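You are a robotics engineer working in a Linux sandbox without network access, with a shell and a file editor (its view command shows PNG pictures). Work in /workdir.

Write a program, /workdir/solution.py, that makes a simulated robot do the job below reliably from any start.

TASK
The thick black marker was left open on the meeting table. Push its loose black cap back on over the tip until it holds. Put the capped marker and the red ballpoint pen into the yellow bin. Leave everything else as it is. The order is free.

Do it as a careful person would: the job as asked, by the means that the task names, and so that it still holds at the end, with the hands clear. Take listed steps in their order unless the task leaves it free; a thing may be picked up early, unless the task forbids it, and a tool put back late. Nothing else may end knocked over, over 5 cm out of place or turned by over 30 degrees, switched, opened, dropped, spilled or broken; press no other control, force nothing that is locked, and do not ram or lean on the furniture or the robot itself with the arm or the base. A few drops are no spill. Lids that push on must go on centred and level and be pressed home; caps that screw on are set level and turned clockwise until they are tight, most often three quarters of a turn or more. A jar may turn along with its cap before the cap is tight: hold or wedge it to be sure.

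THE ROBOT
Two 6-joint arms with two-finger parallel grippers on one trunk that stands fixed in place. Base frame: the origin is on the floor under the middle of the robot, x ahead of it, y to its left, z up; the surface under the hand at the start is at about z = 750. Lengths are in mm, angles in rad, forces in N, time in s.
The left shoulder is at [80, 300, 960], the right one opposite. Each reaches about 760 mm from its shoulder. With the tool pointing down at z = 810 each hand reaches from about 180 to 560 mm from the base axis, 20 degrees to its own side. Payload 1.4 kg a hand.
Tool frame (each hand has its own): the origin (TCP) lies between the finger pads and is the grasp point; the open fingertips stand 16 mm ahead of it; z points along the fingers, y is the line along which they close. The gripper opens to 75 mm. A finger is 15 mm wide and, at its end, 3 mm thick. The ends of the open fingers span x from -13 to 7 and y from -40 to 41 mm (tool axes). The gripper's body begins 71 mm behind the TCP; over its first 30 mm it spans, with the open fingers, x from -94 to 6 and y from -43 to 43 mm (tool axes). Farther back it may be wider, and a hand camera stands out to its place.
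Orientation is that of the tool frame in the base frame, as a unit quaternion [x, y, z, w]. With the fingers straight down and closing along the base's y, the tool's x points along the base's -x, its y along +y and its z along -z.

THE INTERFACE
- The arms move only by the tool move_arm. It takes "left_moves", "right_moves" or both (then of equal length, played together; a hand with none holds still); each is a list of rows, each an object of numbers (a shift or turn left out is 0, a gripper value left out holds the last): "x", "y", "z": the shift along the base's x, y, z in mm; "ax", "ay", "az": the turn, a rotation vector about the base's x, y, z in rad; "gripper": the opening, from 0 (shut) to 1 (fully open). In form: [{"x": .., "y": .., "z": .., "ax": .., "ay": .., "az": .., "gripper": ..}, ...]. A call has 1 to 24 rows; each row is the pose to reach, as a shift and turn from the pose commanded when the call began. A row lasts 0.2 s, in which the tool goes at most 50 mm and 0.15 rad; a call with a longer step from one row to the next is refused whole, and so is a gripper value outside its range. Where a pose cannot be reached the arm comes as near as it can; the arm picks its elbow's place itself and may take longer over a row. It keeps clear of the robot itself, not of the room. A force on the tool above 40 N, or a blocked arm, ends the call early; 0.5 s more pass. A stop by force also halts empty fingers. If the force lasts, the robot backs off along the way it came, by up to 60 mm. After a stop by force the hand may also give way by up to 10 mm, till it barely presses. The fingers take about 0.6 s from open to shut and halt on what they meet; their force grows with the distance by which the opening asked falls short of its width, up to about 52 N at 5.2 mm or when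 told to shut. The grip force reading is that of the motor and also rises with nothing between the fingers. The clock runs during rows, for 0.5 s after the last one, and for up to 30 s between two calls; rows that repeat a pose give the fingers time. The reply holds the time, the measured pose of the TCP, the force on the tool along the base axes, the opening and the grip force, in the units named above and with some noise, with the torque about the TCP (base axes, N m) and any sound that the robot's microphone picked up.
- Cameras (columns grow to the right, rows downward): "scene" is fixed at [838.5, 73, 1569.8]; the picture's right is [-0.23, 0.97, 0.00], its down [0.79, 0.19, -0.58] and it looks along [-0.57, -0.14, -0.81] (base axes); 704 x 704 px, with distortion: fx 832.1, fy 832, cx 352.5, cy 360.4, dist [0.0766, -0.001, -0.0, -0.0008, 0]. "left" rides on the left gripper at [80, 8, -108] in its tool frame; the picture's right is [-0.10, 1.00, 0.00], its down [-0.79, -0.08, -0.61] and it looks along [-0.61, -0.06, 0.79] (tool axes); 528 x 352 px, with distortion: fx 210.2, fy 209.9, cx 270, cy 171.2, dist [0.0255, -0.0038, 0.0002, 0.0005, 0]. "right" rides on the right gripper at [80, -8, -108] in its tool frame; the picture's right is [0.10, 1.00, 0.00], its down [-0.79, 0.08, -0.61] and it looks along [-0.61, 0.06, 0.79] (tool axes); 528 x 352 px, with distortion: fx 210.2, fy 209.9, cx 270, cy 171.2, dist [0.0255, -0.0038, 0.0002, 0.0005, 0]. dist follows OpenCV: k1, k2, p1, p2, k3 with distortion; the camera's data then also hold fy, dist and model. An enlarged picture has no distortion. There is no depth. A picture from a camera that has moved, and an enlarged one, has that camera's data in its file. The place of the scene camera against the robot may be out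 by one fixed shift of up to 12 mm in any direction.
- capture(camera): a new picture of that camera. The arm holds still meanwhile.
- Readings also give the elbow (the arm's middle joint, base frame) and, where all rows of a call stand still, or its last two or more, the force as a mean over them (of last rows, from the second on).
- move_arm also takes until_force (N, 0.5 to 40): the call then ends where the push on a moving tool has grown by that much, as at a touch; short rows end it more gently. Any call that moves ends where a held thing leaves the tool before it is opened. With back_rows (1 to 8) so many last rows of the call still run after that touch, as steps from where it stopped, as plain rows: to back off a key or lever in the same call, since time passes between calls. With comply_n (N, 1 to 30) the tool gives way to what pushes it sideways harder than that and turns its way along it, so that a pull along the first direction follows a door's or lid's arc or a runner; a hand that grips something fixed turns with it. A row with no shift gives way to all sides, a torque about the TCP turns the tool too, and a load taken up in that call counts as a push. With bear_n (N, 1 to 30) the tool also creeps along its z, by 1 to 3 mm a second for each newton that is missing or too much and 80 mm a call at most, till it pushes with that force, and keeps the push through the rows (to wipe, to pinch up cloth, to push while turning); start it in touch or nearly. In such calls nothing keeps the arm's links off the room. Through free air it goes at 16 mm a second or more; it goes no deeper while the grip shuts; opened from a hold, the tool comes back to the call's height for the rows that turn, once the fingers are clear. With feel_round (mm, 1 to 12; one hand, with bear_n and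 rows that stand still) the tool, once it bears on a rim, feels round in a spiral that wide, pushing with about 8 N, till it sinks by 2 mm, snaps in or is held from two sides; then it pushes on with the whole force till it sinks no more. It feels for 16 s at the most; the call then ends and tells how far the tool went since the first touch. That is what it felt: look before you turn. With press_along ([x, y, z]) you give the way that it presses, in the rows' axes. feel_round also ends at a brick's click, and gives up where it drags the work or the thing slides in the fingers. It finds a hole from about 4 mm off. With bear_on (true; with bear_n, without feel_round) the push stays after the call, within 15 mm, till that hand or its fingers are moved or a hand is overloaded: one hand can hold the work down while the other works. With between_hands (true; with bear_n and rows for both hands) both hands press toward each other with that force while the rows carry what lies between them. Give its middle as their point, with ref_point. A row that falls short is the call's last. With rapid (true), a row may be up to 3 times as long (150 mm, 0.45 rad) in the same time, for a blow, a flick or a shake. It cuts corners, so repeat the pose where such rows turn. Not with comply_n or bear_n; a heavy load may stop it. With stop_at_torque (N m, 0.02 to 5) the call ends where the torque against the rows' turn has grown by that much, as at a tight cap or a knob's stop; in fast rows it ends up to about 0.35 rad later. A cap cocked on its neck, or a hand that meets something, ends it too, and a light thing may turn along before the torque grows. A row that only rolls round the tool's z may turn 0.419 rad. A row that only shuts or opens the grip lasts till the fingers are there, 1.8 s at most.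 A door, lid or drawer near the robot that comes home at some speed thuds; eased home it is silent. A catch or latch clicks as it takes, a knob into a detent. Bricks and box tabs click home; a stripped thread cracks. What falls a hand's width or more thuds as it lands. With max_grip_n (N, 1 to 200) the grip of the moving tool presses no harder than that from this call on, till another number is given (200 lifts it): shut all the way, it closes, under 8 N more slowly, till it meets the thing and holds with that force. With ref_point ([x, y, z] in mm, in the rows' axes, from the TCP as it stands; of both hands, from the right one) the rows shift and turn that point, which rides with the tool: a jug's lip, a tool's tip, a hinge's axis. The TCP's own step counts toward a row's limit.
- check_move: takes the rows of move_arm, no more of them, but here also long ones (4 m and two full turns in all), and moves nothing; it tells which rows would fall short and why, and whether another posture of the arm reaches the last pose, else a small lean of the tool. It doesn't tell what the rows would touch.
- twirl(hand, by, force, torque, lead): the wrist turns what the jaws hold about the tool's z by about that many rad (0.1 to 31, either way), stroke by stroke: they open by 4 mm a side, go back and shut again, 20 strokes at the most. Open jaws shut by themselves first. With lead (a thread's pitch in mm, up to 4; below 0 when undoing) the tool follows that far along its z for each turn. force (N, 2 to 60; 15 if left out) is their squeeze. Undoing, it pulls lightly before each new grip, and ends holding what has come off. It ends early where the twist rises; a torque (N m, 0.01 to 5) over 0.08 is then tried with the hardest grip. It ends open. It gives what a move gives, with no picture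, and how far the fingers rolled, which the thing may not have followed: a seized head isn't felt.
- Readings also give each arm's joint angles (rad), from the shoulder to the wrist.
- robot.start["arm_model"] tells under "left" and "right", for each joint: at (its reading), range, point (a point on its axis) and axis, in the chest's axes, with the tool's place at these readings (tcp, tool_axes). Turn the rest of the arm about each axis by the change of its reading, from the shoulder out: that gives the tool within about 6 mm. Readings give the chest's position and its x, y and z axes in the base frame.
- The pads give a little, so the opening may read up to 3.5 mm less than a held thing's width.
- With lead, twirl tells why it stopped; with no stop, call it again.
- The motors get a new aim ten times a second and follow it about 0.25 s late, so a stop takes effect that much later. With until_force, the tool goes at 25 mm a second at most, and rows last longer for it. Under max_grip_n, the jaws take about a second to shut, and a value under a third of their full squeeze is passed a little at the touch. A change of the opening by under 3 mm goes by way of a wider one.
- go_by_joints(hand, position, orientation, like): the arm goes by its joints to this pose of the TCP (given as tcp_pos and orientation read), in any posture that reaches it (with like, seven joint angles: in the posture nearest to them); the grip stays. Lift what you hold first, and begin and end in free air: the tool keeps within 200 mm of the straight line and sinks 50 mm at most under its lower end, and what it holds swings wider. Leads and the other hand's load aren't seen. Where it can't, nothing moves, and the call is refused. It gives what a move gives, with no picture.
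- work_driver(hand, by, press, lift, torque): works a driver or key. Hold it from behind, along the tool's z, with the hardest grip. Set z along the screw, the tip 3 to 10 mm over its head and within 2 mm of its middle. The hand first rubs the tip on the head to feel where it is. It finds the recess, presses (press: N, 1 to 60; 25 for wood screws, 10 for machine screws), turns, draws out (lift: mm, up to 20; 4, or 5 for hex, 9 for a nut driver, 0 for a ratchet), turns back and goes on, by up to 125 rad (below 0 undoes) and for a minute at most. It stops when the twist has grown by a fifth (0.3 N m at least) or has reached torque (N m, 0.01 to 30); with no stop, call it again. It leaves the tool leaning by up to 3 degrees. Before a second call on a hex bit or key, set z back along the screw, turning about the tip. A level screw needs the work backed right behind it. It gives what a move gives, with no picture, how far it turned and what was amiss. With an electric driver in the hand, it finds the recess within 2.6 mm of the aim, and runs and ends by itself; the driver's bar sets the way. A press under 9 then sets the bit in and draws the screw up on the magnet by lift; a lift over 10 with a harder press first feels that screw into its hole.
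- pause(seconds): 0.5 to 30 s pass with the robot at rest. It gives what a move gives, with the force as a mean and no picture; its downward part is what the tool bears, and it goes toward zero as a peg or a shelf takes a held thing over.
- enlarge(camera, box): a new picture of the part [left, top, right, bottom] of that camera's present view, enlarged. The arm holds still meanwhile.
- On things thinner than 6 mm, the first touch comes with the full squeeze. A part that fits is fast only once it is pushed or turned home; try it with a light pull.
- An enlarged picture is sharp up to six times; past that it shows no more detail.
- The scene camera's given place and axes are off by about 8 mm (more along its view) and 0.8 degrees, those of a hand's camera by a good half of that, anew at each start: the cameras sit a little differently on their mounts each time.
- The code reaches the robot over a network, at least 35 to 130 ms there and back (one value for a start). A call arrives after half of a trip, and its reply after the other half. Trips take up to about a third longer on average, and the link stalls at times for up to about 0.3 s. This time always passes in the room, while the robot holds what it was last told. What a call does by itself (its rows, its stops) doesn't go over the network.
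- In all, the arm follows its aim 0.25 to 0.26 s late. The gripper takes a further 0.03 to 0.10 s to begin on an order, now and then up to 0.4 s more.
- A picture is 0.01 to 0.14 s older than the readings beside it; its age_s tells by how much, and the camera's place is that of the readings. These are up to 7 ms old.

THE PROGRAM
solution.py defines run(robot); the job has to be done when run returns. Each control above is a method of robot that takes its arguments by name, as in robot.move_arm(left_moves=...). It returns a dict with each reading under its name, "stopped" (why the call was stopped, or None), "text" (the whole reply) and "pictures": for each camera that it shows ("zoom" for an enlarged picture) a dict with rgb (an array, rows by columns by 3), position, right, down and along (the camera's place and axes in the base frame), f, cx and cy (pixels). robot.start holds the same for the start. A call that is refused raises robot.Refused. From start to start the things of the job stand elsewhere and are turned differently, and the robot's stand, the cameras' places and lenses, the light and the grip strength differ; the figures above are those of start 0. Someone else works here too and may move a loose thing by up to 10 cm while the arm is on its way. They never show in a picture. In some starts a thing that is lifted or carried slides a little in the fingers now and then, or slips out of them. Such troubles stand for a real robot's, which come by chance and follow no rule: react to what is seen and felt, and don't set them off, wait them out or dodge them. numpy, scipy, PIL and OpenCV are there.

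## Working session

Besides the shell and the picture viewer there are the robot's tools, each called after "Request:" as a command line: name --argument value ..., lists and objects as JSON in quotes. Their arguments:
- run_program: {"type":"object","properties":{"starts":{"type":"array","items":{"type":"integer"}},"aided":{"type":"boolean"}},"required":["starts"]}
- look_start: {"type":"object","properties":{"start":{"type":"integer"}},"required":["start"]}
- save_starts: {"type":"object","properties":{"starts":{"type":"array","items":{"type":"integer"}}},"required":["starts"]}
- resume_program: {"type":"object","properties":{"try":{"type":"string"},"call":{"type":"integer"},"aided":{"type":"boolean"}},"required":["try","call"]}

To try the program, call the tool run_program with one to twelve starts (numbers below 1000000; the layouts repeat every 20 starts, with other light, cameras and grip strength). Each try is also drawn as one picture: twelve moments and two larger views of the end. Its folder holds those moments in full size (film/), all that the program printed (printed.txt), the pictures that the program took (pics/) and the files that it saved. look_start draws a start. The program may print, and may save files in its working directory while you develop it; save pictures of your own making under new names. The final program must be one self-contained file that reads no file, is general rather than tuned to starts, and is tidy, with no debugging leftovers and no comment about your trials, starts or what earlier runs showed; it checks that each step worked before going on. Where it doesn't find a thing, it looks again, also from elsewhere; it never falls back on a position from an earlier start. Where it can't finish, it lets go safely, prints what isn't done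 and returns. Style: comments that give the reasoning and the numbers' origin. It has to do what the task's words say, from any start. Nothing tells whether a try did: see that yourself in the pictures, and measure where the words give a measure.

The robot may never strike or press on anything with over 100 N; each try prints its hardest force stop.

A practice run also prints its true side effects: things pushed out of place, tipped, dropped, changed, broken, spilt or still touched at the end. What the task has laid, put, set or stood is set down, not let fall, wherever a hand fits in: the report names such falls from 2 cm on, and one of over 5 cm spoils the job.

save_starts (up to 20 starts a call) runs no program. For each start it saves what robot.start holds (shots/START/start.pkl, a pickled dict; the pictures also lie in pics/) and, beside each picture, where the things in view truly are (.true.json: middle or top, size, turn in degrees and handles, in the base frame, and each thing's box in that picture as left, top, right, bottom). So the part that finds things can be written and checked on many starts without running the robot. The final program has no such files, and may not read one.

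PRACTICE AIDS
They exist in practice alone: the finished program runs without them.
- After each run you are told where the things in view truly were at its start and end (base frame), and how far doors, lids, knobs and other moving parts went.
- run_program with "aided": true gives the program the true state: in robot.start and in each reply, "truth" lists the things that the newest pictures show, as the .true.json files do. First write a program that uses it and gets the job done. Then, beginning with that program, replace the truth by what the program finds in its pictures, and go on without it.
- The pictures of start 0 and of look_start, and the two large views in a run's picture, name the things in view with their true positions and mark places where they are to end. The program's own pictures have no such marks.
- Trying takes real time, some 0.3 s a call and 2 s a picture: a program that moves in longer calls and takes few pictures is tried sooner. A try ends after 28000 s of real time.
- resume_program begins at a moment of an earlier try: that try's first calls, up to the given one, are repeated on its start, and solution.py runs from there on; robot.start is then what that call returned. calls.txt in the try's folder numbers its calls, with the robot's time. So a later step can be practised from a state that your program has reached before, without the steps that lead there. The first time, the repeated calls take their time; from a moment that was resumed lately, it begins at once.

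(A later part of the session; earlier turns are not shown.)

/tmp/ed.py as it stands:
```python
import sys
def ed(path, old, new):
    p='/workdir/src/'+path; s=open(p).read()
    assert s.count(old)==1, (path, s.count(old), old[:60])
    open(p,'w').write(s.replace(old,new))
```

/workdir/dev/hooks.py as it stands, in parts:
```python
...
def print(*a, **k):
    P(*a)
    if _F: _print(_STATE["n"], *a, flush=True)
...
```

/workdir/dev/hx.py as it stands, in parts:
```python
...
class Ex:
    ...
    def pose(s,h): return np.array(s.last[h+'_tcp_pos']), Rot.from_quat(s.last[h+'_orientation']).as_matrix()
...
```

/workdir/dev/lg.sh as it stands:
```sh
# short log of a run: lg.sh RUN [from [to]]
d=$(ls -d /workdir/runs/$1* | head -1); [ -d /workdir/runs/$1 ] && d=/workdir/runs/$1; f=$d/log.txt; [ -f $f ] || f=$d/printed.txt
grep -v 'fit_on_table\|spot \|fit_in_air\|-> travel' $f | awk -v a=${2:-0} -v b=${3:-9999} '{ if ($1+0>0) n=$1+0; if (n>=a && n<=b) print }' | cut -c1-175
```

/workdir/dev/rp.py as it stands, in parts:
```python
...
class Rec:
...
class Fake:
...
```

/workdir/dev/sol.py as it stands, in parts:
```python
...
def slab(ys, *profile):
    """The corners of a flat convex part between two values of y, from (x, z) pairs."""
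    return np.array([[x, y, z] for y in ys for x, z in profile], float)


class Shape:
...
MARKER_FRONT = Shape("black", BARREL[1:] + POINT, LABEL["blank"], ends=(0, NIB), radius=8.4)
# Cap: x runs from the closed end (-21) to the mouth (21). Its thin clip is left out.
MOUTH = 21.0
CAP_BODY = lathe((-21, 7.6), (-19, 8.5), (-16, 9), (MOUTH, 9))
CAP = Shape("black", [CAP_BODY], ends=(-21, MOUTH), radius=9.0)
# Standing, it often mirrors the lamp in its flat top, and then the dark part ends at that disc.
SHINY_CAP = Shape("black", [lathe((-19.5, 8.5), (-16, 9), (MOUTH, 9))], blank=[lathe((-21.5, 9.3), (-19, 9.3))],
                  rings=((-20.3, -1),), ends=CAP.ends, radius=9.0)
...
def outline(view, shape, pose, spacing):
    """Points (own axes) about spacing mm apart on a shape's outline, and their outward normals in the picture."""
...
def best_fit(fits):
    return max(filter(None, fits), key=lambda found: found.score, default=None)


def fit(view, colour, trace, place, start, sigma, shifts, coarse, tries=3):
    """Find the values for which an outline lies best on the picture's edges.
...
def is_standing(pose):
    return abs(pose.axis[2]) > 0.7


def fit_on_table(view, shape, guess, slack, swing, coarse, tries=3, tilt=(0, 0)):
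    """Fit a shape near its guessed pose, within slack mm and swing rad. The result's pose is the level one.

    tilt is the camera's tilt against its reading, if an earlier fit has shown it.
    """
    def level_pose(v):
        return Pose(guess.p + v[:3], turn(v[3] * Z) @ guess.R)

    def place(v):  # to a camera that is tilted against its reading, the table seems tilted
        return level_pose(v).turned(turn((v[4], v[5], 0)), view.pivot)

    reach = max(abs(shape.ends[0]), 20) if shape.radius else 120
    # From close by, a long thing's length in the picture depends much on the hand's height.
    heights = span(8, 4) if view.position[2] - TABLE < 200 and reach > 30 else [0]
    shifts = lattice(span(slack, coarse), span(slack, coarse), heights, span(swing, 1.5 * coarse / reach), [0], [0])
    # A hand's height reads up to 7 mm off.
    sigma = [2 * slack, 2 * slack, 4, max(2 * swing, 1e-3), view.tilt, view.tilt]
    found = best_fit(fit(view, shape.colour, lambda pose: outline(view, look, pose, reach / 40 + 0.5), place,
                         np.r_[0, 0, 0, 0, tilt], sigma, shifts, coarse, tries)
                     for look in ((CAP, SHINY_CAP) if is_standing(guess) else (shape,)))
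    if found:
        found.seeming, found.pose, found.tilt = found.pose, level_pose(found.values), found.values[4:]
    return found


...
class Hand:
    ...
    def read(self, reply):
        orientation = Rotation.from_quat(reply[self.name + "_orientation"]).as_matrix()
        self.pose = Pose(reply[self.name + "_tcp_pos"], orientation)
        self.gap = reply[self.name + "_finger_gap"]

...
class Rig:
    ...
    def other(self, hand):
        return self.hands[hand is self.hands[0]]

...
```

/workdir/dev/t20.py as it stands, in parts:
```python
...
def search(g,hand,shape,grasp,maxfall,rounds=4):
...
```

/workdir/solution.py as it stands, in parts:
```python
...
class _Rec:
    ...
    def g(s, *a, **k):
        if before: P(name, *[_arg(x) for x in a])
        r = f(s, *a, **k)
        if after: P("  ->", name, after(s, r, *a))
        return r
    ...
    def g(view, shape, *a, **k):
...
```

Request:
run_program --starts '[40,42,44,47,48,51,53,59]' --aided true

```text
start 40: the program ran to its end; ended at 332 s after 199 calls; force stops 0; side effects: none; picture: runs/021_start40/film.png
truly, at the start (base frame, mm): permanent marker middle [369.0, 152.0, 758.0], turned -97.0 degrees; parts bin middle [564.0, 4.0, 805.0], turned -98.0 degrees; ballpoint pen middle [424.0, -187.0, 755.0], turned -70.0 degrees; red pen button middle [358.0, -212.0, 755.0], slid to -0.0 (shut 0.0, open 5.0); pencil middle [510.0, 219.0, 754.0], turned -85.0 degrees; marker cap middle [351.0, -50.0, 771.0], turned -90.0 degrees; ballpoint pen middle [620.0, 645.0, 755.0], turned 169.0 degrees
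truly, at the end (base frame, mm): permanent marker middle [290.0, 164.0, 759.0], turned 169.0 degrees; parts bin middle [564.0, 4.0, 805.0], turned -98.0 degrees; ballpoint pen middle [424.0, -187.0, 755.0], turned -70.0 degrees; red pen button middle [358.0, -212.0, 755.0], slid to -0.0 (shut 0.0, open 5.0); pencil middle [510.0, 219.0, 754.0], turned -85.0 degrees; marker cap middle [292.0, -162.0, 758.0], turned -109.0 degrees
truly, parts that move: red pen button slides from 0 (shut) to 5 (open) mm: -0 at the start, -0 to -0 on the way, -0 at the end; cable box lid turns from 0 (shut) to 105 (open) degrees: -0 at the start, -0 to -0 on the way, -0 at the end
0 FAULTS ['cap', 'cap']
70 INJECT drop cap [367.  55. 970.]
74 Setback: the cap slipped out of the right hand.
103 Setback: the cap is no longer where it was.
107 Setback: the cap is no longer where it was.
129 Setback: the marker is not to be seen from the cap.
135 Setback: the marker is not to be seen from the cap.
169 Setback: the marker is not to be seen from the cap.
176 Setback: the marker is not to be seen from the cap.
182 Setback: the marker is not to be seen from the cap.
199 Not done: the cap is not on the marker.

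start 42: the program ran to its end; ended at 150 s after 85 calls; force stops 0; side effects: black marker is still touched; picture: runs/021_start42/film.png
truly, at the start (base frame, mm): permanent marker middle [319.0, 102.0, 758.0], turned -97.0 degrees; parts bin middle [567.0, -110.0, 805.0], turned 88.0 degrees; ballpoint pen middle [374.0, -237.0, 755.0], turned -70.0 degrees; red pen button middle [308.0, -262.0, 755.0], slid to -0.0 (shut 0.0, open 5.0); pencil middle [460.0, 169.0, 754.0], turned -85.0 degrees; marker cap middle [301.0, -100.0, 771.0], turned -90.0 degrees; ballpoint pen middle [570.0, 595.0, 755.0], turned 169.0 degrees; cable box lid middle [706.0, -100.0, 748.0], turned to -0.0 degrees (shut 0.0, open 105.0); ballpoint pen middle [657.0, 618.0, 755.0], turned 26.0 degrees; clear pen button middle [584.0, 665.0, 755.0], slid to -0.0 (shut 0.0, open 5.0)
truly, at the end (base frame, mm): permanent marker middle [413.0, -300.0, 878.0], turned 1.0 degrees; parts bin middle [567.0, -110.0, 805.0], turned 88.0 degrees; ballpoint pen middle [375.0, -240.0, 755.0], turned -68.0 degrees; red pen button middle [310.0, -267.0, 755.0], slid to -0.0 (shut 0.0, open 5.0); marker cap middle [341.0, -181.0, 758.0], turned 136.0 degrees; pencil middle [460.0, 169.0, 754.0], turned -85.0 degrees; cable box lid middle [706.0, -100.0, 748.0], turned to -0.0 degrees (shut 0.0, open 105.0)
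truly, parts that move: red pen button slides from 0 (shut) to 5 (open) mm: -0 at the start, -0 to -0 on the way, -0 at the end; cable box lid turns from 0 (shut) to 105 (open) degrees: -0 at the start, -0 to -0 on the way, -0 at the end; clear pen button slides from 0 (shut) to 5 (open) mm: -0 at the start, -0 to -0 on the way, -0 at the end
0 FAULTS ['cap', 'cap']
70 INJECT drop cap [303. -61. 991.]
74 Setback: the cap slipped out of the left hand.
solution.py:1820: RuntimeWarning: invalid value encountered in arccos
  def _tool(T): return "%s hd%d lean%d" % (_v(T.p), np.degrees(heading_of(T.axis)), np.degrees(np.arccos(-T.R[2, 2])))
Traceback (most recent call last):
  File "solution.py", line 1877, in run
    try: globals().get("_experiment", _run)(_Rec(robot))
         ~~~~~~~~~~~~~~~~~~~~~~~~~~~~~~~~~~^^^^^^^^^^^^^
  File "solution.py", line 1899, in _experiment
    job.work()
    ~~~~~~~~^^
  File "solution.py", line 1773, in work
    and self.attempt(step))
        ~~~~~~~~~~~~^^^^^^
  File "solution.py", line 1759, in attempt
    action()
    ~~~~~~^^
  File "solution.py", line 1837, in g
    r = f(s, *a, **k)
  File "solution.py", line 1711, in put_cap_on
    return self.fetch(self.cap, joining_options(self.cap, self.other(holder)))
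           ~~~~~~~~~~^^^^^^^^^^^^^^^^^^^^^^^^^^^^^^^^^^^^^^^^^^^^^^^^^^^^^^^^^
  File "solution.py", line 1663, in fetch
    self.lay_down(taken.hand)
    ~~~~~~~~~~~~~^^^^^^^^^^^^
  File "solution.py", line 1837, in g
    r = f(s, *a, **k)
  File "solution.py", line 1648, in lay_down
    self.go(hand, goal.shifted(way_out(goal, False)))
    ~~~~~~~^^^^^^^^^^^^^^^^^^^^^^^^^^^^^^^^^^^^^^^^^^
  File "solution.py", line 1449, in go
    self.park(self.other(hand))
    ~~~~~~~~~^^^^^^^^^^^^^^^^^^
  File "solution.py", line 976, in park
    self.travel(hand, hand.home)
    ~~~~~~~~~~~^^^^^^^^^^^^^^^^^
  File "solution.py", line 1838, in g
    if after: P("  ->", name, after(s, r, *a))
                              ~~~~~^^^^^^^^^^
  File "solution.py", line 1847, in <lambda>
    _wrap(Rig, "travel", lambda s, r, h, g, *a: "%s %s off %.1f" % (h.name, _tool(h.pose), h.pose.off(g)[0]), False)
                                                                            ~~~~~^^^^^^^^
  File "solution.py", line 1820, in _tool
    def _tool(T): return "%s hd%d lean%d" % (_v(T.p), np.degrees(heading_of(T.axis)), np.degrees(np.arccos(-T.R[2, 2])))
                         ~~~~~~~~~~~~~~~~~^~~~~~~~~~~~~~~~~~~~~~~~~~~~~~~~~~~~~~~~~~~~~~~~~~~~~~~~~~~~~~~~~~~~~~~~~~~~~~
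ValueError: cannot convert float NaN to integer

start 44: the program ran to its end; ended at 646 s after 341 calls; force stops 0; side effects: black marker/cap was dropped, not set down; picture: runs/021_start44/film.png
truly, at the start (base frame, mm): permanent marker middle [369.0, 152.0, 758.0], turned -97.0 degrees; parts bin middle [591.0, -94.0, 805.0], turned -93.0 degrees; ballpoint pen middle [424.0, -187.0, 755.0], turned -70.0 degrees; red pen button middle [358.0, -212.0, 755.0], slid to -0.0 (shut 0.0, open 5.0); pencil middle [510.0, 219.0, 754.0], turned -85.0 degrees; marker cap middle [351.0, -50.0, 771.0], turned -90.0 degrees; ballpoint pen middle [620.0, 645.0, 755.0], turned 169.0 degrees
truly, at the end (base frame, mm): permanent marker middle [357.0, 77.0, 759.0], turned -69.0 degrees; parts bin middle [591.0, -94.0, 805.0], turned -93.0 degrees; ballpoint pen middle [424.0, -187.0, 755.0], turned -70.0 degrees; red pen button middle [358.0, -212.0, 755.0], slid to -0.0 (shut 0.0, open 5.0); pencil middle [513.0, 219.0, 754.0], turned -118.0 degrees; marker cap middle [512.0, 485.0, 758.0], turned 169.0 degrees; ballpoint pen middle [620.0, 645.0, 755.0], turned 169.0 degrees
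truly, parts that move: red pen button slides from 0 (shut) to 5 (open) mm: -0 at the start, -0 to -0 on the way, -0 at the end; cable box lid turns from 0 (shut) to 105 (open) degrees: -0 at the start, -0 to -0 on the way, -0 at the end; clear pen button slides from 0 (shut) to 5 (open) mm: -0 at the start, -0 to -0 on the way, -0 at the end; white pen button slides from 0 (shut) to 5 (open) mm: -0 at the start, -0 to -0 on the way, -0 at the end
0 FAULTS ['cap', 'cap']
74 INJECT drop cap [347.  46. 970.]
78 Setback: the cap slipped out of the right hand.
130 Setback: the marker is not to be seen from the cap.
136 Setback: the marker is not to be seen from the cap.
166 INJECT drop cap [ 400.   61. 1018.]
170 Setback: the cap slipped out of the right hand.
209 Setback: the cap is not to be found.
245 Setback: the cap is not to be found.
286 Setback: the cap is not to be found.
329 Setback: the cap is not to be found.
341 Not done: the cap is not on the marker.

start 47: the program ran to its end; ended at 496 s after 283 calls; force stops 0; side effects: black marker/cap was dropped, not set down; picture: runs/021_start47/film.png
truly, at the start (base frame, mm): permanent marker middle [369.0, 152.0, 758.0], turned -97.0 degrees; parts bin middle [542.0, -11.0, 805.0], turned 0.0 degrees; ballpoint pen middle [424.0, -187.0, 755.0], turned -70.0 degrees; red pen button middle [358.0, -212.0, 755.0], slid to -0.0 (shut 0.0, open 5.0); pencil middle [510.0, 219.0, 754.0], turned -85.0 degrees; marker cap middle [351.0, -50.0, 771.0], turned -90.0 degrees; ballpoint pen middle [620.0, 645.0, 755.0], turned 169.0 degrees
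truly, at the end (base frame, mm): permanent marker middle [317.0, 120.0, 758.0], turned 150.0 degrees; parts bin middle [542.0, -11.0, 805.0], turned 0.0 degrees; ballpoint pen middle [424.0, -187.0, 755.0], turned -70.0 degrees; red pen button middle [358.0, -212.0, 755.0], slid to -0.0 (shut 0.0, open 5.0); marker cap middle [288.0, -241.0, 758.0], turned -149.0 degrees; pencil middle [510.0, 219.0, 754.0], turned -85.0 degrees
truly, parts that move: red pen button slides from 0 (shut) to 5 (open) mm: -0 at the start, -0 to -0 on the way, -0 at the end; cable box lid turns from 0 (shut) to 105 (open) degrees: -0 at the start, -0 to -0 on the way, -0 at the end
0 FAULTS ['cap', 'both']
68 INJECT drop cap [361.  54. 970.]
72 Setback: the cap slipped out of the right hand.
120 Setback: the marker is not to be seen from the cap.
125 INJECT drop both [349. 167. 891.]
131 Setback: the cap slipped out of the right hand.
242 Setback: the fingers did not close on the cap.
262 Setback: the marker is not to be seen from the cap.
268 Setback: the marker is not to be seen from the cap.
283 Not done: the cap is not on the marker.

start 48: the program ran to its end; ended at 177 s after 102 calls; force stops 0; side effects: none; picture: runs/021_start48/film.png
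truly, at the start (base frame, mm): permanent marker middle [369.0, 152.0, 758.0], turned -97.0 degrees; parts bin middle [620.0, -154.0, 805.0], turned 108.0 degrees; ballpoint pen middle [424.0, -187.0, 755.0], turned -70.0 degrees; red pen button middle [358.0, -212.0, 755.0], slid to -0.0 (shut 0.0, open 5.0); pencil middle [510.0, 219.0, 754.0], turned -85.0 degrees; marker cap middle [351.0, -50.0, 771.0], turned -90.0 degrees; ballpoint pen middle [620.0, 645.0, 755.0], turned 169.0 degrees
truly, at the end (base frame, mm): permanent marker middle [283.0, 248.0, 758.0], turned -12.0 degrees; parts bin middle [620.0, -154.0, 805.0], turned 108.0 degrees; ballpoint pen middle [424.0, -187.0, 755.0], turned -70.0 degrees; red pen button middle [358.0, -212.0, 755.0], slid to -0.0 (shut 0.0, open 5.0); pencil middle [510.0, 219.0, 754.0], turned -85.0 degrees; marker cap middle [552.0, 53.0, 758.0], turned 159.0 degrees
truly, parts that move: red pen button slides from 0 (shut) to 5 (open) mm: -0 at the start, -0 to -0 on the way, -0 at the end; cable box lid turns from 0 (shut) to 105 (open) degrees: -0 at the start, -0 to -0 on the way, -0 at the end
0 FAULTS ['cap', 'marker']
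70 INJECT drop cap [390. -22. 913.]
74 Setback: the cap slipped out of the right hand.
83 Setback: no hand can get at the cap.
86 Setback: no hand can get at the cap.
87 Setback: no hand can get at the cap.
88 Setback: no hand can get at the cap.
89 Setback: no hand can get at the cap.
90 Setback: no hand can get at the cap.
91 Setback: no hand can get at the cap.
92 Setback: no hand can get at the cap.
102 Not done: the cap is not on the marker.

start 51: the program ran to its end; ended at 383 s after 208 calls; force stops 0; side effects: none; picture: runs/021_start51/film.png
truly, at the start (base frame, mm): permanent marker middle [319.0, 102.0, 758.0], turned -97.0 degrees; parts bin middle [532.0, -18.0, 805.0], turned -9.0 degrees; ballpoint pen middle [374.0, -237.0, 755.0], turned -70.0 degrees; red pen button middle [308.0, -262.0, 755.0], slid to -0.0 (shut 0.0, open 5.0); pencil middle [460.0, 169.0, 754.0], turned -85.0 degrees; marker cap middle [301.0, -100.0, 771.0], turned -90.0 degrees; ballpoint pen middle [570.0, 595.0, 755.0], turned 169.0 degrees; cable box lid middle [706.0, -100.0, 748.0], turned to -0.0 degrees (shut 0.0, open 105.0); ballpoint pen middle [657.0, 618.0, 755.0], turned 26.0 degrees; clear pen button middle [584.0, 665.0, 755.0], slid to -0.0 (shut 0.0, open 5.0)
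truly, at the end (base frame, mm): permanent marker middle [322.0, 119.0, 758.0], turned -109.0 degrees; parts bin middle [532.0, -18.0, 805.0], turned -9.0 degrees; ballpoint pen middle [374.0, -237.0, 755.0], turned -70.0 degrees; red pen button middle [308.0, -262.0, 755.0], slid to -0.0 (shut 0.0, open 5.0); pencil middle [460.0, 169.0, 754.0], turned -85.0 degrees; marker cap middle [189.0, 69.0, 758.0], turned -107.0 degrees; cable box lid middle [706.0, -100.0, 748.0], turned to -0.0 degrees (shut 0.0, open 105.0)
truly, parts that move: red pen button slides from 0 (shut) to 5 (open) mm: -0 at the start, -0 to -0 on the way, -0 at the end; cable box lid turns from 0 (shut) to 105 (open) degrees: -0 at the start, -0 to -0 on the way, -0 at the end; clear pen button slides from 0 (shut) to 5 (open) mm: -0 at the start, -0 to -0 on the way, -0 at the end; white pen button slides from 0 (shut) to 5 (open) mm: -0 at the start, -0 to -0 on the way, -0 at the end
0 FAULTS ['cap', 'both']
79 INJECT drop cap [365.  58. 971.]
83 Setback: the cap slipped out of the right hand.
132 Setback: the cap is not to be found.
148 Setback: no hand can get at the cap.
192 Setback: no hand can get at the cap.
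195 Setback: no hand can get at the cap.
196 Setback: no hand can get at the cap.
197 Setback: no hand can get at the cap.
198 Setback: no hand can get at the cap.
199 Setback: no hand can get at the cap.
208 Not done: the cap is not on the marker.

start 53: the program ran to its end; ended at 525 s after 261 calls; force stops 0; side effects: none; picture: runs/021_start53/film.png
truly, at the start (base frame, mm): permanent marker middle [319.0, 102.0, 758.0], turned -97.0 degrees; parts bin middle [588.0, -139.0, 805.0], turned -93.0 degrees; ballpoint pen middle [374.0, -237.0, 755.0], turned -70.0 degrees; red pen button middle [308.0, -262.0, 755.0], slid to -0.0 (shut 0.0, open 5.0); pencil middle [460.0, 169.0, 754.0], turned -85.0 degrees; marker cap middle [301.0, -100.0, 771.0], turned -90.0 degrees; ballpoint pen middle [570.0, 595.0, 755.0], turned 169.0 degrees; cable box lid middle [706.0, -100.0, 748.0], turned to -0.0 degrees (shut 0.0, open 105.0); ballpoint pen middle [657.0, 618.0, 755.0], turned 26.0 degrees; clear pen button middle [584.0, 665.0, 755.0], slid to -0.0 (shut 0.0, open 5.0)
truly, at the end (base frame, mm): permanent marker middle [323.0, 248.0, 758.0], turned -78.0 degrees; parts bin middle [588.0, -139.0, 805.0], turned -93.0 degrees; ballpoint pen middle [375.0, -238.0, 755.0], turned -70.0 degrees; red pen button middle [309.0, -263.0, 755.0], slid to -0.0 (shut 0.0, open 5.0); pencil middle [460.0, 169.0, 754.0], turned -85.0 degrees; marker cap middle [619.0, 60.0, 759.0], turned -74.0 degrees; cable box lid middle [706.0, -100.0, 748.0], turned to -0.0 degrees (shut 0.0, open 105.0)
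truly, parts that move: red pen button slides from 0 (shut) to 5 (open) mm: -0 at the start, -0 to -0 on the way, -0 at the end; cable box lid turns from 0 (shut) to 105 (open) degrees: -0 at the start, -0 to -0 on the way, -0 at the end; clear pen button slides from 0 (shut) to 5 (open) mm: -0 at the start, -0 to -0 on the way, -0 at the end; white pen button slides from 0 (shut) to 5 (open) mm: -0 at the start, -0 to -0 on the way, -0 at the end
0 FAULTS ['cap', 'both']
68 INJECT drop cap [359. -77. 971.]
72 Setback: the cap slipped out of the right hand.
99 INJECT drop both [346. 174. 840.]
105 Setback: the cap slipped out of the right hand.
153 Setback: no hand can get at the cap.
191 Setback: no hand can get at the cap.
234 Setback: no hand can get at the cap.
237 Setback: no hand can get at the cap.
250 Setback: no hand can get at the cap.
251 Setback: no hand can get at the cap.
261 Not done: the cap is not on the marker.

start 59: the program ran to its end; ended at 197 s after 116 calls; force stops 0; side effects: none; picture: runs/021_start59/film.png
truly, at the start (base frame, mm): permanent marker middle [319.0, 202.0, 758.0], turned -97.0 degrees; parts bin middle [492.0, 53.0, 805.0], turned -86.0 degrees; ballpoint pen middle [374.0, -137.0, 755.0], turned -70.0 degrees; pencil middle [460.0, 269.0, 754.0], turned -85.0 degrees; red pen button middle [308.0, -162.0, 755.0], slid to -0.0 (shut 0.0, open 5.0); marker cap middle [301.0, 0.0, 771.0], turned -90.0 degrees; cable box lid middle [706.0, 0.0, 748.0], turned to -0.0 degrees (shut 0.0, open 105.0)
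truly, at the end (base frame, mm): permanent marker middle [323.0, 240.0, 759.0], turned 10.0 degrees; parts bin middle [453.0, 15.0, 805.0], turned -86.0 degrees; ballpoint pen middle [374.0, -137.0, 755.0], turned -70.0 degrees; pencil middle [460.0, 269.0, 754.0], turned -85.0 degrees; red pen button middle [308.0, -162.0, 755.0], slid to -0.0 (shut 0.0, open 5.0); marker cap middle [211.0, -136.0, 758.0], turned -2.0 degrees; cable box lid middle [706.0, 0.0, 748.0], turned to -0.0 degrees (shut 0.0, open 105.0)
truly, parts that move: red pen button slides from 0 (shut) to 5 (open) mm: -0 at the start, -0 to -0 on the way, -0 at the end; cable box lid turns from 0 (shut) to 105 (open) degrees: -0 at the start, -0 to -0 on the way, -0 at the end
0 FAULTS ['cap', 'marker']
17 Setback: the bin has been moved.
85 INJECT drop cap [302.  42. 973.]
89 Setback: the cap slipped out of the right hand.
101 Setback: no hand can get at the cap.
102 Setback: no hand can get at the cap.
103 Setback: no hand can get at the cap.
104 Setback: no hand can get at the cap.
105 Setback: no hand can get at the cap.
106 Setback: no hand can get at the cap.
107 Setback: no hand can get at the cap.
116 Not done: the cap is not on the marker.
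```

```bash
cd /workdir && sed -i 's/np.arccos(-T.R\[2, 2\])/np.arccos(np.clip(-T.R[2, 2], -1, 1))/' dev/hooks.py; bash dev/lg.sh 021_start40 74 136; grep -A1 -B3 "not to be seen" runs/021_start40/log.txt | grep fit_in_air; cd dev; python3 rp.py 021_start40 103 107 129 135 169 176 w=640 cols=2 >/dev/null
```

```text
 74  122.5 Setback: the cap slipped out of the right hand.
 74  122.5 recover
 75  123.6   -> grip right 30.0
 75  123.6 put_cap_on
 75  123.6 find cap
 76  123.6   -> confirm False [369.9 65.6 963.8] hd124 el-35 TRUE [349.0, 79.0, 758.0] yaw 94.0 tilt 90
 76  123.6 overlook [370.  66. 750.]
 81  134.1   -> confirm True [347.2 90.7 759.1] hd2 el0 TRUE [349.0, 79.0, 758.0] yaw 94.0 tilt 90
 81  134.1 pick cap right grasp [-1.9 0.0 8.5] hd180 el14 lim 99
 84  136.6   -> track 0.84 [347.5 89.1 758.1] hd2 el0 TRUE [349.0, 79.0, 758.0] yaw 94.0 tilt 90
 86  138.6   -> track 0.84 [349.1 86.6 757.6] hd2 el0 TRUE [349.0, 79.0, 758.0] yaw 94.0 tilt 90
 88  141.9   -> touch_down [345.3 86.3 770.8] hd-177 lean15 vs goal [ 0.2 -0.1  5.5] F [-2.6, -3.6, 5.3]
 90  146.1   -> shut right 16.2
 92  147.9   -> check_grasp right True grasp [-1.4 0.7 12.1] hd-179 el11 held [348.2 84.3 804.0] hd1 el2 TRUE [345.0, 77.0, 805.0] yaw 92.0 tilt 89
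 92  147.9 lay_down right .
 95  149.8   -> check_grasp right True grasp [-1.5 0.6 12.2] hd-179 el11 held [350.5 82.0 817.2] hd-19 el1 TRUE [348.0, 77.0, 819.0] yaw 70.0 tilt 89
 97  153.9   -> touch_down [349.1 81.0 770.1] hd160 lean11 vs goal [ 3.   0.3 -0.6] F [-1.0, 0.3, 3.8]
 97  153.9 let_go right [ 0.  0. 55.]
 98  155.4   -> grip right 30.3
 99  157.4   -> let_go [347.4 77.8 816.4] hd160 lean11
 99  157.4 put_cap_on
 99  157.4 find cap
100  157.4   -> confirm True [348.7 79.5 759.6] hd158 el0 TRUE [350.0, 71.0, 758.0] yaw 70.0 tilt 90
100  157.4 pick cap right grasp [2.9 -0.0 9.0] hd0 el10 lim 99
103  160.2 Setback: the cap is no longer where it was.
103  160.2 recover
103  160.2 put_cap_on
103  160.2 find cap
104  160.2   -> confirm True [348.4 78.6 759.7] hd159 el0 TRUE [350.0, 71.0, 758.0] yaw 70.0 tilt 90
104  160.2 pick cap right grasp [2.9 -0.0 9.0] hd0 el10 lim 99
107  162.3 Setback: the cap is no longer where it was.
107  162.3 recover
107  162.3 put_cap_on
107  162.3 find cap
108  162.3   -> confirm True [346.5 78.9 758.1] hd-20 el0 TRUE [350.0, 71.0, 758.0] yaw 70.0 tilt 90
108  162.3 pick cap right grasp [2.2 -0.0 10.8] hd0 el22 lim 99
113  177.1   -> track 0.76 [344.2 79.3 756.3] hd-20 el0 TRUE [350.0, 71.0, 758.0] yaw 70.0 tilt 90
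115  178.9   -> track 0.77 [342.0 79.1 756.5] hd-20 el0 TRUE [350.0, 71.0, 758.0] yaw 70.0 tilt 90
117  182.1   -> touch_down [337.1 82.0 769.3] hd-20 lean22 vs goal [0.9 0.7 3.6] F [-1.6, -3.5, 4.1]
119  186.1   -> shut right 18.8
121  187.9   -> check_grasp right True grasp [2.7 2.3 15.7] hd0 el22 held [342.4 74.6 802.1] hd-19 el0 TRUE [349.0, 69.0, 803.0] yaw 68.0 tilt 89
121  187.9 put_cap_on
127  206.8   -> check_grasp left True grasp [-15.0 0.4 8.1] hd0 el23 held [337.5 112.0 858.7] hd-56 el21 TRUE [345.0, 114.0, 861.0] yaw -146.0 tilt 69
129  208.7 Setback: the marker is not to be seen from the cap.
129  208.7 recover
129  208.7 put_cap_on
133  218.0   -> check_grasp left True grasp [-15.0 0.4 8.2] hd0 el23 held [292.9 172.7 826.6] hd-55 el19 TRUE [298.0, 174.0, 828.0] yaw -139.0 tilt 70
135  219.8 Setback: the marker is not to be seen from the cap.
135  219.8 recover
135  219.8 put_cap_on
135  219.8 lay_down right .
128  206.8         fit_in_air black (-21, 21.0) 0.96/0.81 [412.2 -3.5 907.1] hd124 el-21 v [-0.5  0.6  0.2 -0.3 -0.2]
128  206.8         fit_in_air black (0, 68.0) 0.37/0.83 [370.5 90.1 878.4] hd-74 el6 v [35.7 12.3  3.1  3.6 23. ]
134  218.0         fit_in_air black (-21, 21.0) 0.85/0.81 [370.8 57.2 878.2] hd124 el-19 v [ 0.7 -0.   0.8 -0.4 -0.2]
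134  218.0         fit_in_air black (-21, 21.0) 0.86/0.81 [371.7 57.3 877.1] hd124 el-20 v [ 0.7 -0.2  2.1 -1.4 -0.4]
134  218.0         fit_in_air black (0, 68.0) 0.31/0.53 [299.1 150.2 826.0] hd-47 el29 v [ 19.2  -2.3  -2.    1.7 -11.4]
168  275.3         fit_in_air black (-21, 21.0) 0.99/0.62 [407.6 69.6 963.1] hd123 el-34 v [-0.3 -0.6  0.3  0.3  0.3]
168  275.3         fit_in_air black (0, 68.0) 0.54/1.00 [391.8 138.3 864.3] hd-46 el42 v [ 38.   -5.5  46.4   1.4 -10.3]
175  287.8         fit_in_air black (-21, 21.0) 0.99/0.62 [389.9 -59.7 965.8] hd106 el-33 v [-0.1 -0.1  0.3  0.3  0.2]
175  287.8         fit_in_air black (0, 68.0) 0.50/1.00 [397.9 3.1 839.5] hd-84 el31 v [26.9 40.  58.4  5.4  9.3]
181  299.7         fit_in_air black (-21, 21.0) 0.97/0.63 [354.0 -10.8 877.5] hd106 el-19 v [0.6 0.1 0.9 0.3 0.3]
181  299.7         fit_in_air black (0, 68.0) 0.44/0.96 [365.7 101.5 851.5] hd-85 el6 v [ 38.3 -19.4  24.5   0.3  18.6]
```

View /workdir/pics/a.png

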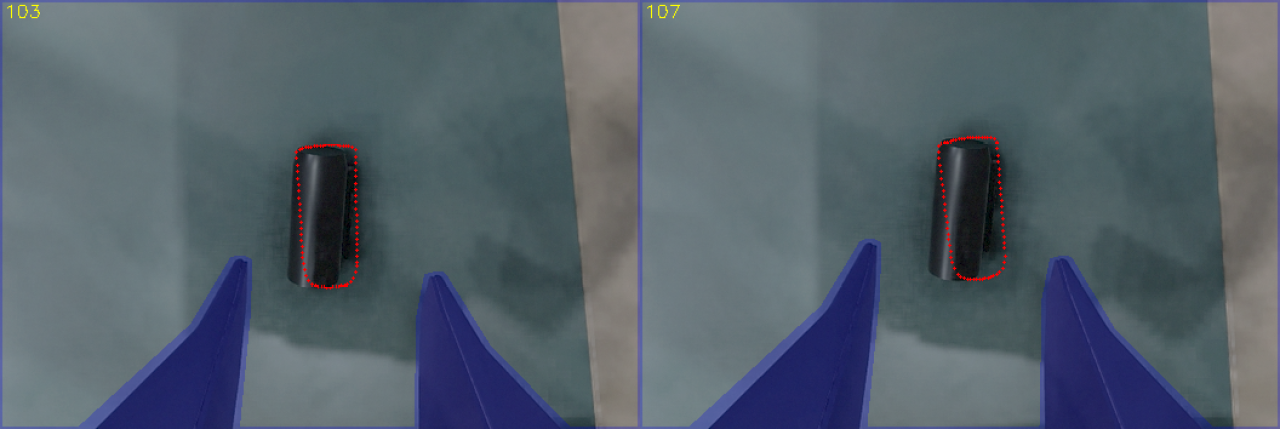

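```bash
cd /workdir/dev; python3 rp.py 021_start40 81 100 115 121 128 134 168 175 w=640 cols=2 >/dev/null
```

```text
(no output)
```

View /workdir/pics/a.png

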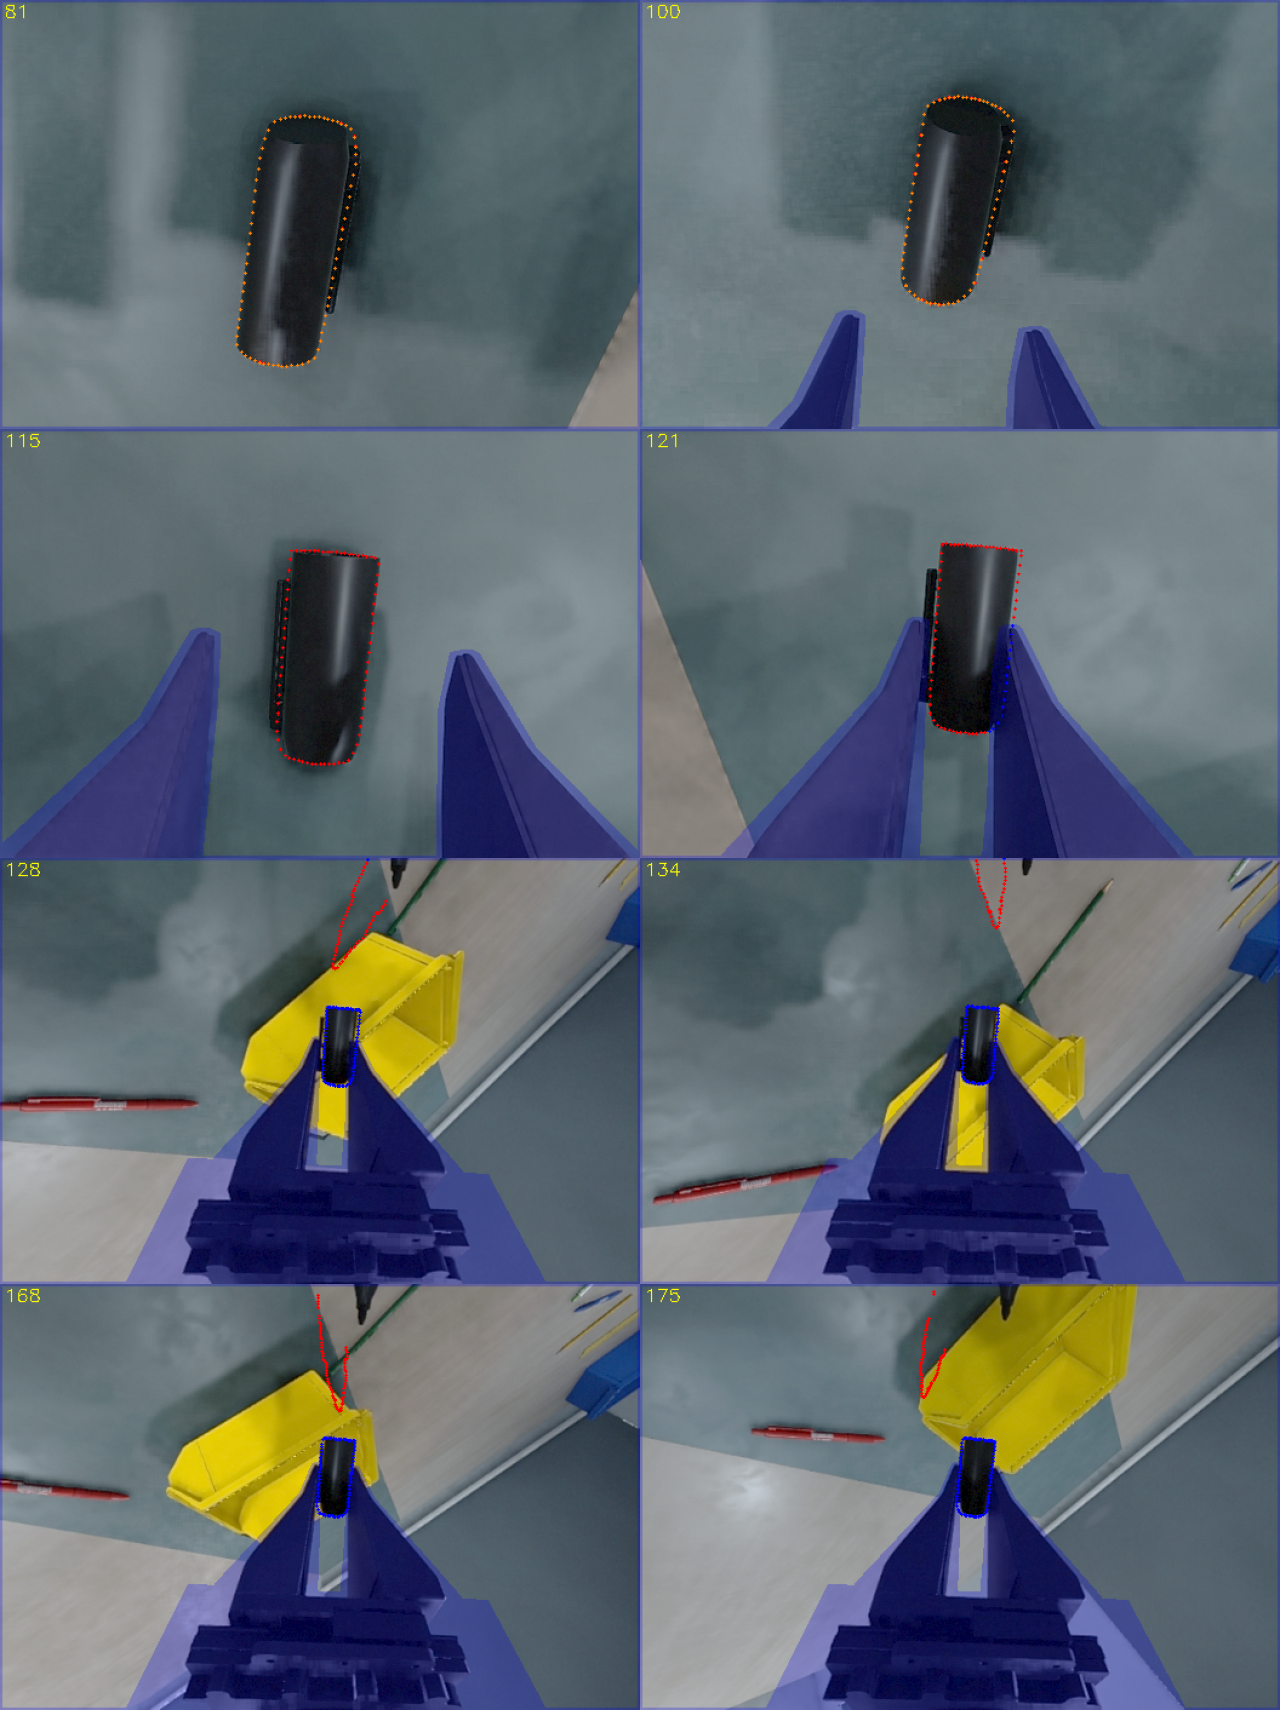

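```bash
cd /workdir && cat > dev/t43.py <<'EOF'
import sys,glob,re; import numpy as np
n=0
for d in sorted(sum([glob.glob(f'/workdir/runs/{p}*') for p in sys.argv[1:]],[])):
    last={}; what={}
    for l in open(d+'/log.txt'):
        w=l.split()
        if len(w)>4 and w[2]=='pick': last.pop(w[4],None); what[w[4]]=w[3]
        m=re.search(r'-> check_grasp (\w+) (\w+) grasp \[(.*?)\] hd(\S+) el(\S+)',l)
        if m:
            h=m[1]; v=np.r_[[float(x) for x in m[3].split()],float(m[5])]
            if h in last:
                n+=1; dd=v-last[h]
                if abs(dd).max()>4 or m[2]=='False': print(d[-11:],w[0],what[h],m[2],dd.round(1))
            last[h]=v
print(n)
EOF
python3 dev/t43.py 015 016 017 018 019 020
```

```text
015_start17 24 pen True [-2.2 -0.1  5.5 -1. ]
015_start17 223 cap True [ 2.4 -0.1 -4.6 -6. ]
017_start50 25 pen True [-8.4 -0.1  2.6 -7. ]
019_start50 211 marker True [-4.2  0.6  3.4  5. ]
020_start46 28 pen True [ 2.4  0.8 -4.1  9. ]
377
```

```bash
cd /workdir && cat > /tmp/e5.py <<'EOF'
import sys; sys.path.insert(0,'/tmp')
from ed import ed
ed('20_shapes.py','''# Cap: x runs from the closed end (-21) to the mouth (21). Its thin clip is left out.
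''','''# Cap: x runs from the closed end (-21) to the mouth (21).
''')
ed('20_shapes.py','''# Standing, it often mirrors''','''# Lying, it rolls till its thin clip meets the table on one side or the other.
CLIP = slab((8, 12), (-17, -8), (14, -8), (14, -3), (-17, -3))
LYING_CAPS = [CAP] + [Shape("black", [CAP_BODY, CLIP * [1, side, 1]], ends=CAP.ends, radius=9.0) for side in (-1, 1)]
# Standing, it often mirrors''')
ed('35_search.py','''                         np.r_[0, 0, 0, 0, tilt], sigma, shifts, coarse, tries)
                     for look in ((CAP, SHINY_CAP) if is_standing(guess) else (shape,)))
''','''                         np.r_[0, 0, 0, 0, tilt], sigma, shifts, coarse, tries) for look in looks)
''')
ed('35_search.py','''    found = best_fit(fit(view, shape.colour, lambda pose: outline(view, look''','''    looks = [shape] if shape is not CAP else [CAP, SHINY_CAP] if is_standing(guess) else LYING_CAPS
    found = best_fit(fit(view, shape.colour, lambda pose: outline(view, look''')
EOF
python3 /tmp/e5.py; bash dev/build.sh; cd dev; cat > t44.py <<'EOF'
"""lying cap: both directions, old and new model"""
import sys,glob,os,io,contextlib; sys.path.insert(0,'/workdir/dev')
from rp import *
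import dv
N={'__name__':'n'}; exec(open('/workdir/dev/sol.py').read(),N)
runs=sorted(sum([glob.glob(f'/workdir/runs/{p}*') for p in sys.argv[2:]],[]))[int(sys.argv[1])::2]
cases=[]
for d in runs:
    rec=Rec(os.path.basename(d)); g={'__name__':'sol','_REPLAY':True}
    exec(compile(open(d+'/solution.py').read(),'sol','exec'),g)
    Job=g['Job']; tv=Job.table_view; last={}
    def table_view(s,*a,**k):
        last['v']=tv(s,*a,**k); return last['v']
    Job.table_view=table_view
    for nm in ('confirm','track'):
        def w(s,hand,item,*a,old=getattr(Job,nm),nm=nm):
            r=None
            try:
                r=old(s,hand,item,*a); return r
            finally:
                if item is s.cap and item.pose and not g['is_standing'](item.pose) and (r or nm=='track'):
                    v=last['v']; t=g['_STATE']['truth']['marker cap']
                    cases.append(dict(tag='%s %d %s'%(d[-2:],g['_STATE']['n'],nm),view=dict(v.__dict__,layers={}),p=item.pose.p,R=item.pose.R,truth=t))
        setattr(Job,nm,w)
    with contextlib.redirect_stdout(io.StringIO()): g['run'](Fake(rec,270))
pickle.dump(cases,open('/tmp/lying%s.pkl'%sys.argv[1],'wb')); print(len(cases),cases[0]['truth'])
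EOF
(timeout 570 python3 t44.py 0 021 & timeout 570 python3 t44.py 1 021; wait)
```

```text
22 {'name': 'marker cap', 'centre': [341.0, -181.0, 758.0], 'size': [18.0, 21.0, 42.0], 'yaw': 136.0, 'tilt': 90, 'foot_top_z': [745.0, 770.0]}
39 {'name': 'marker cap', 'centre': [349.0, 79.0, 758.0], 'size': [18.0, 21.0, 42.0], 'yaw': 94.0, 'tilt': 90, 'foot_top_z': [745.0, 770.0]}sol:1820: RuntimeWarning: invalid value encountered in arccos
```

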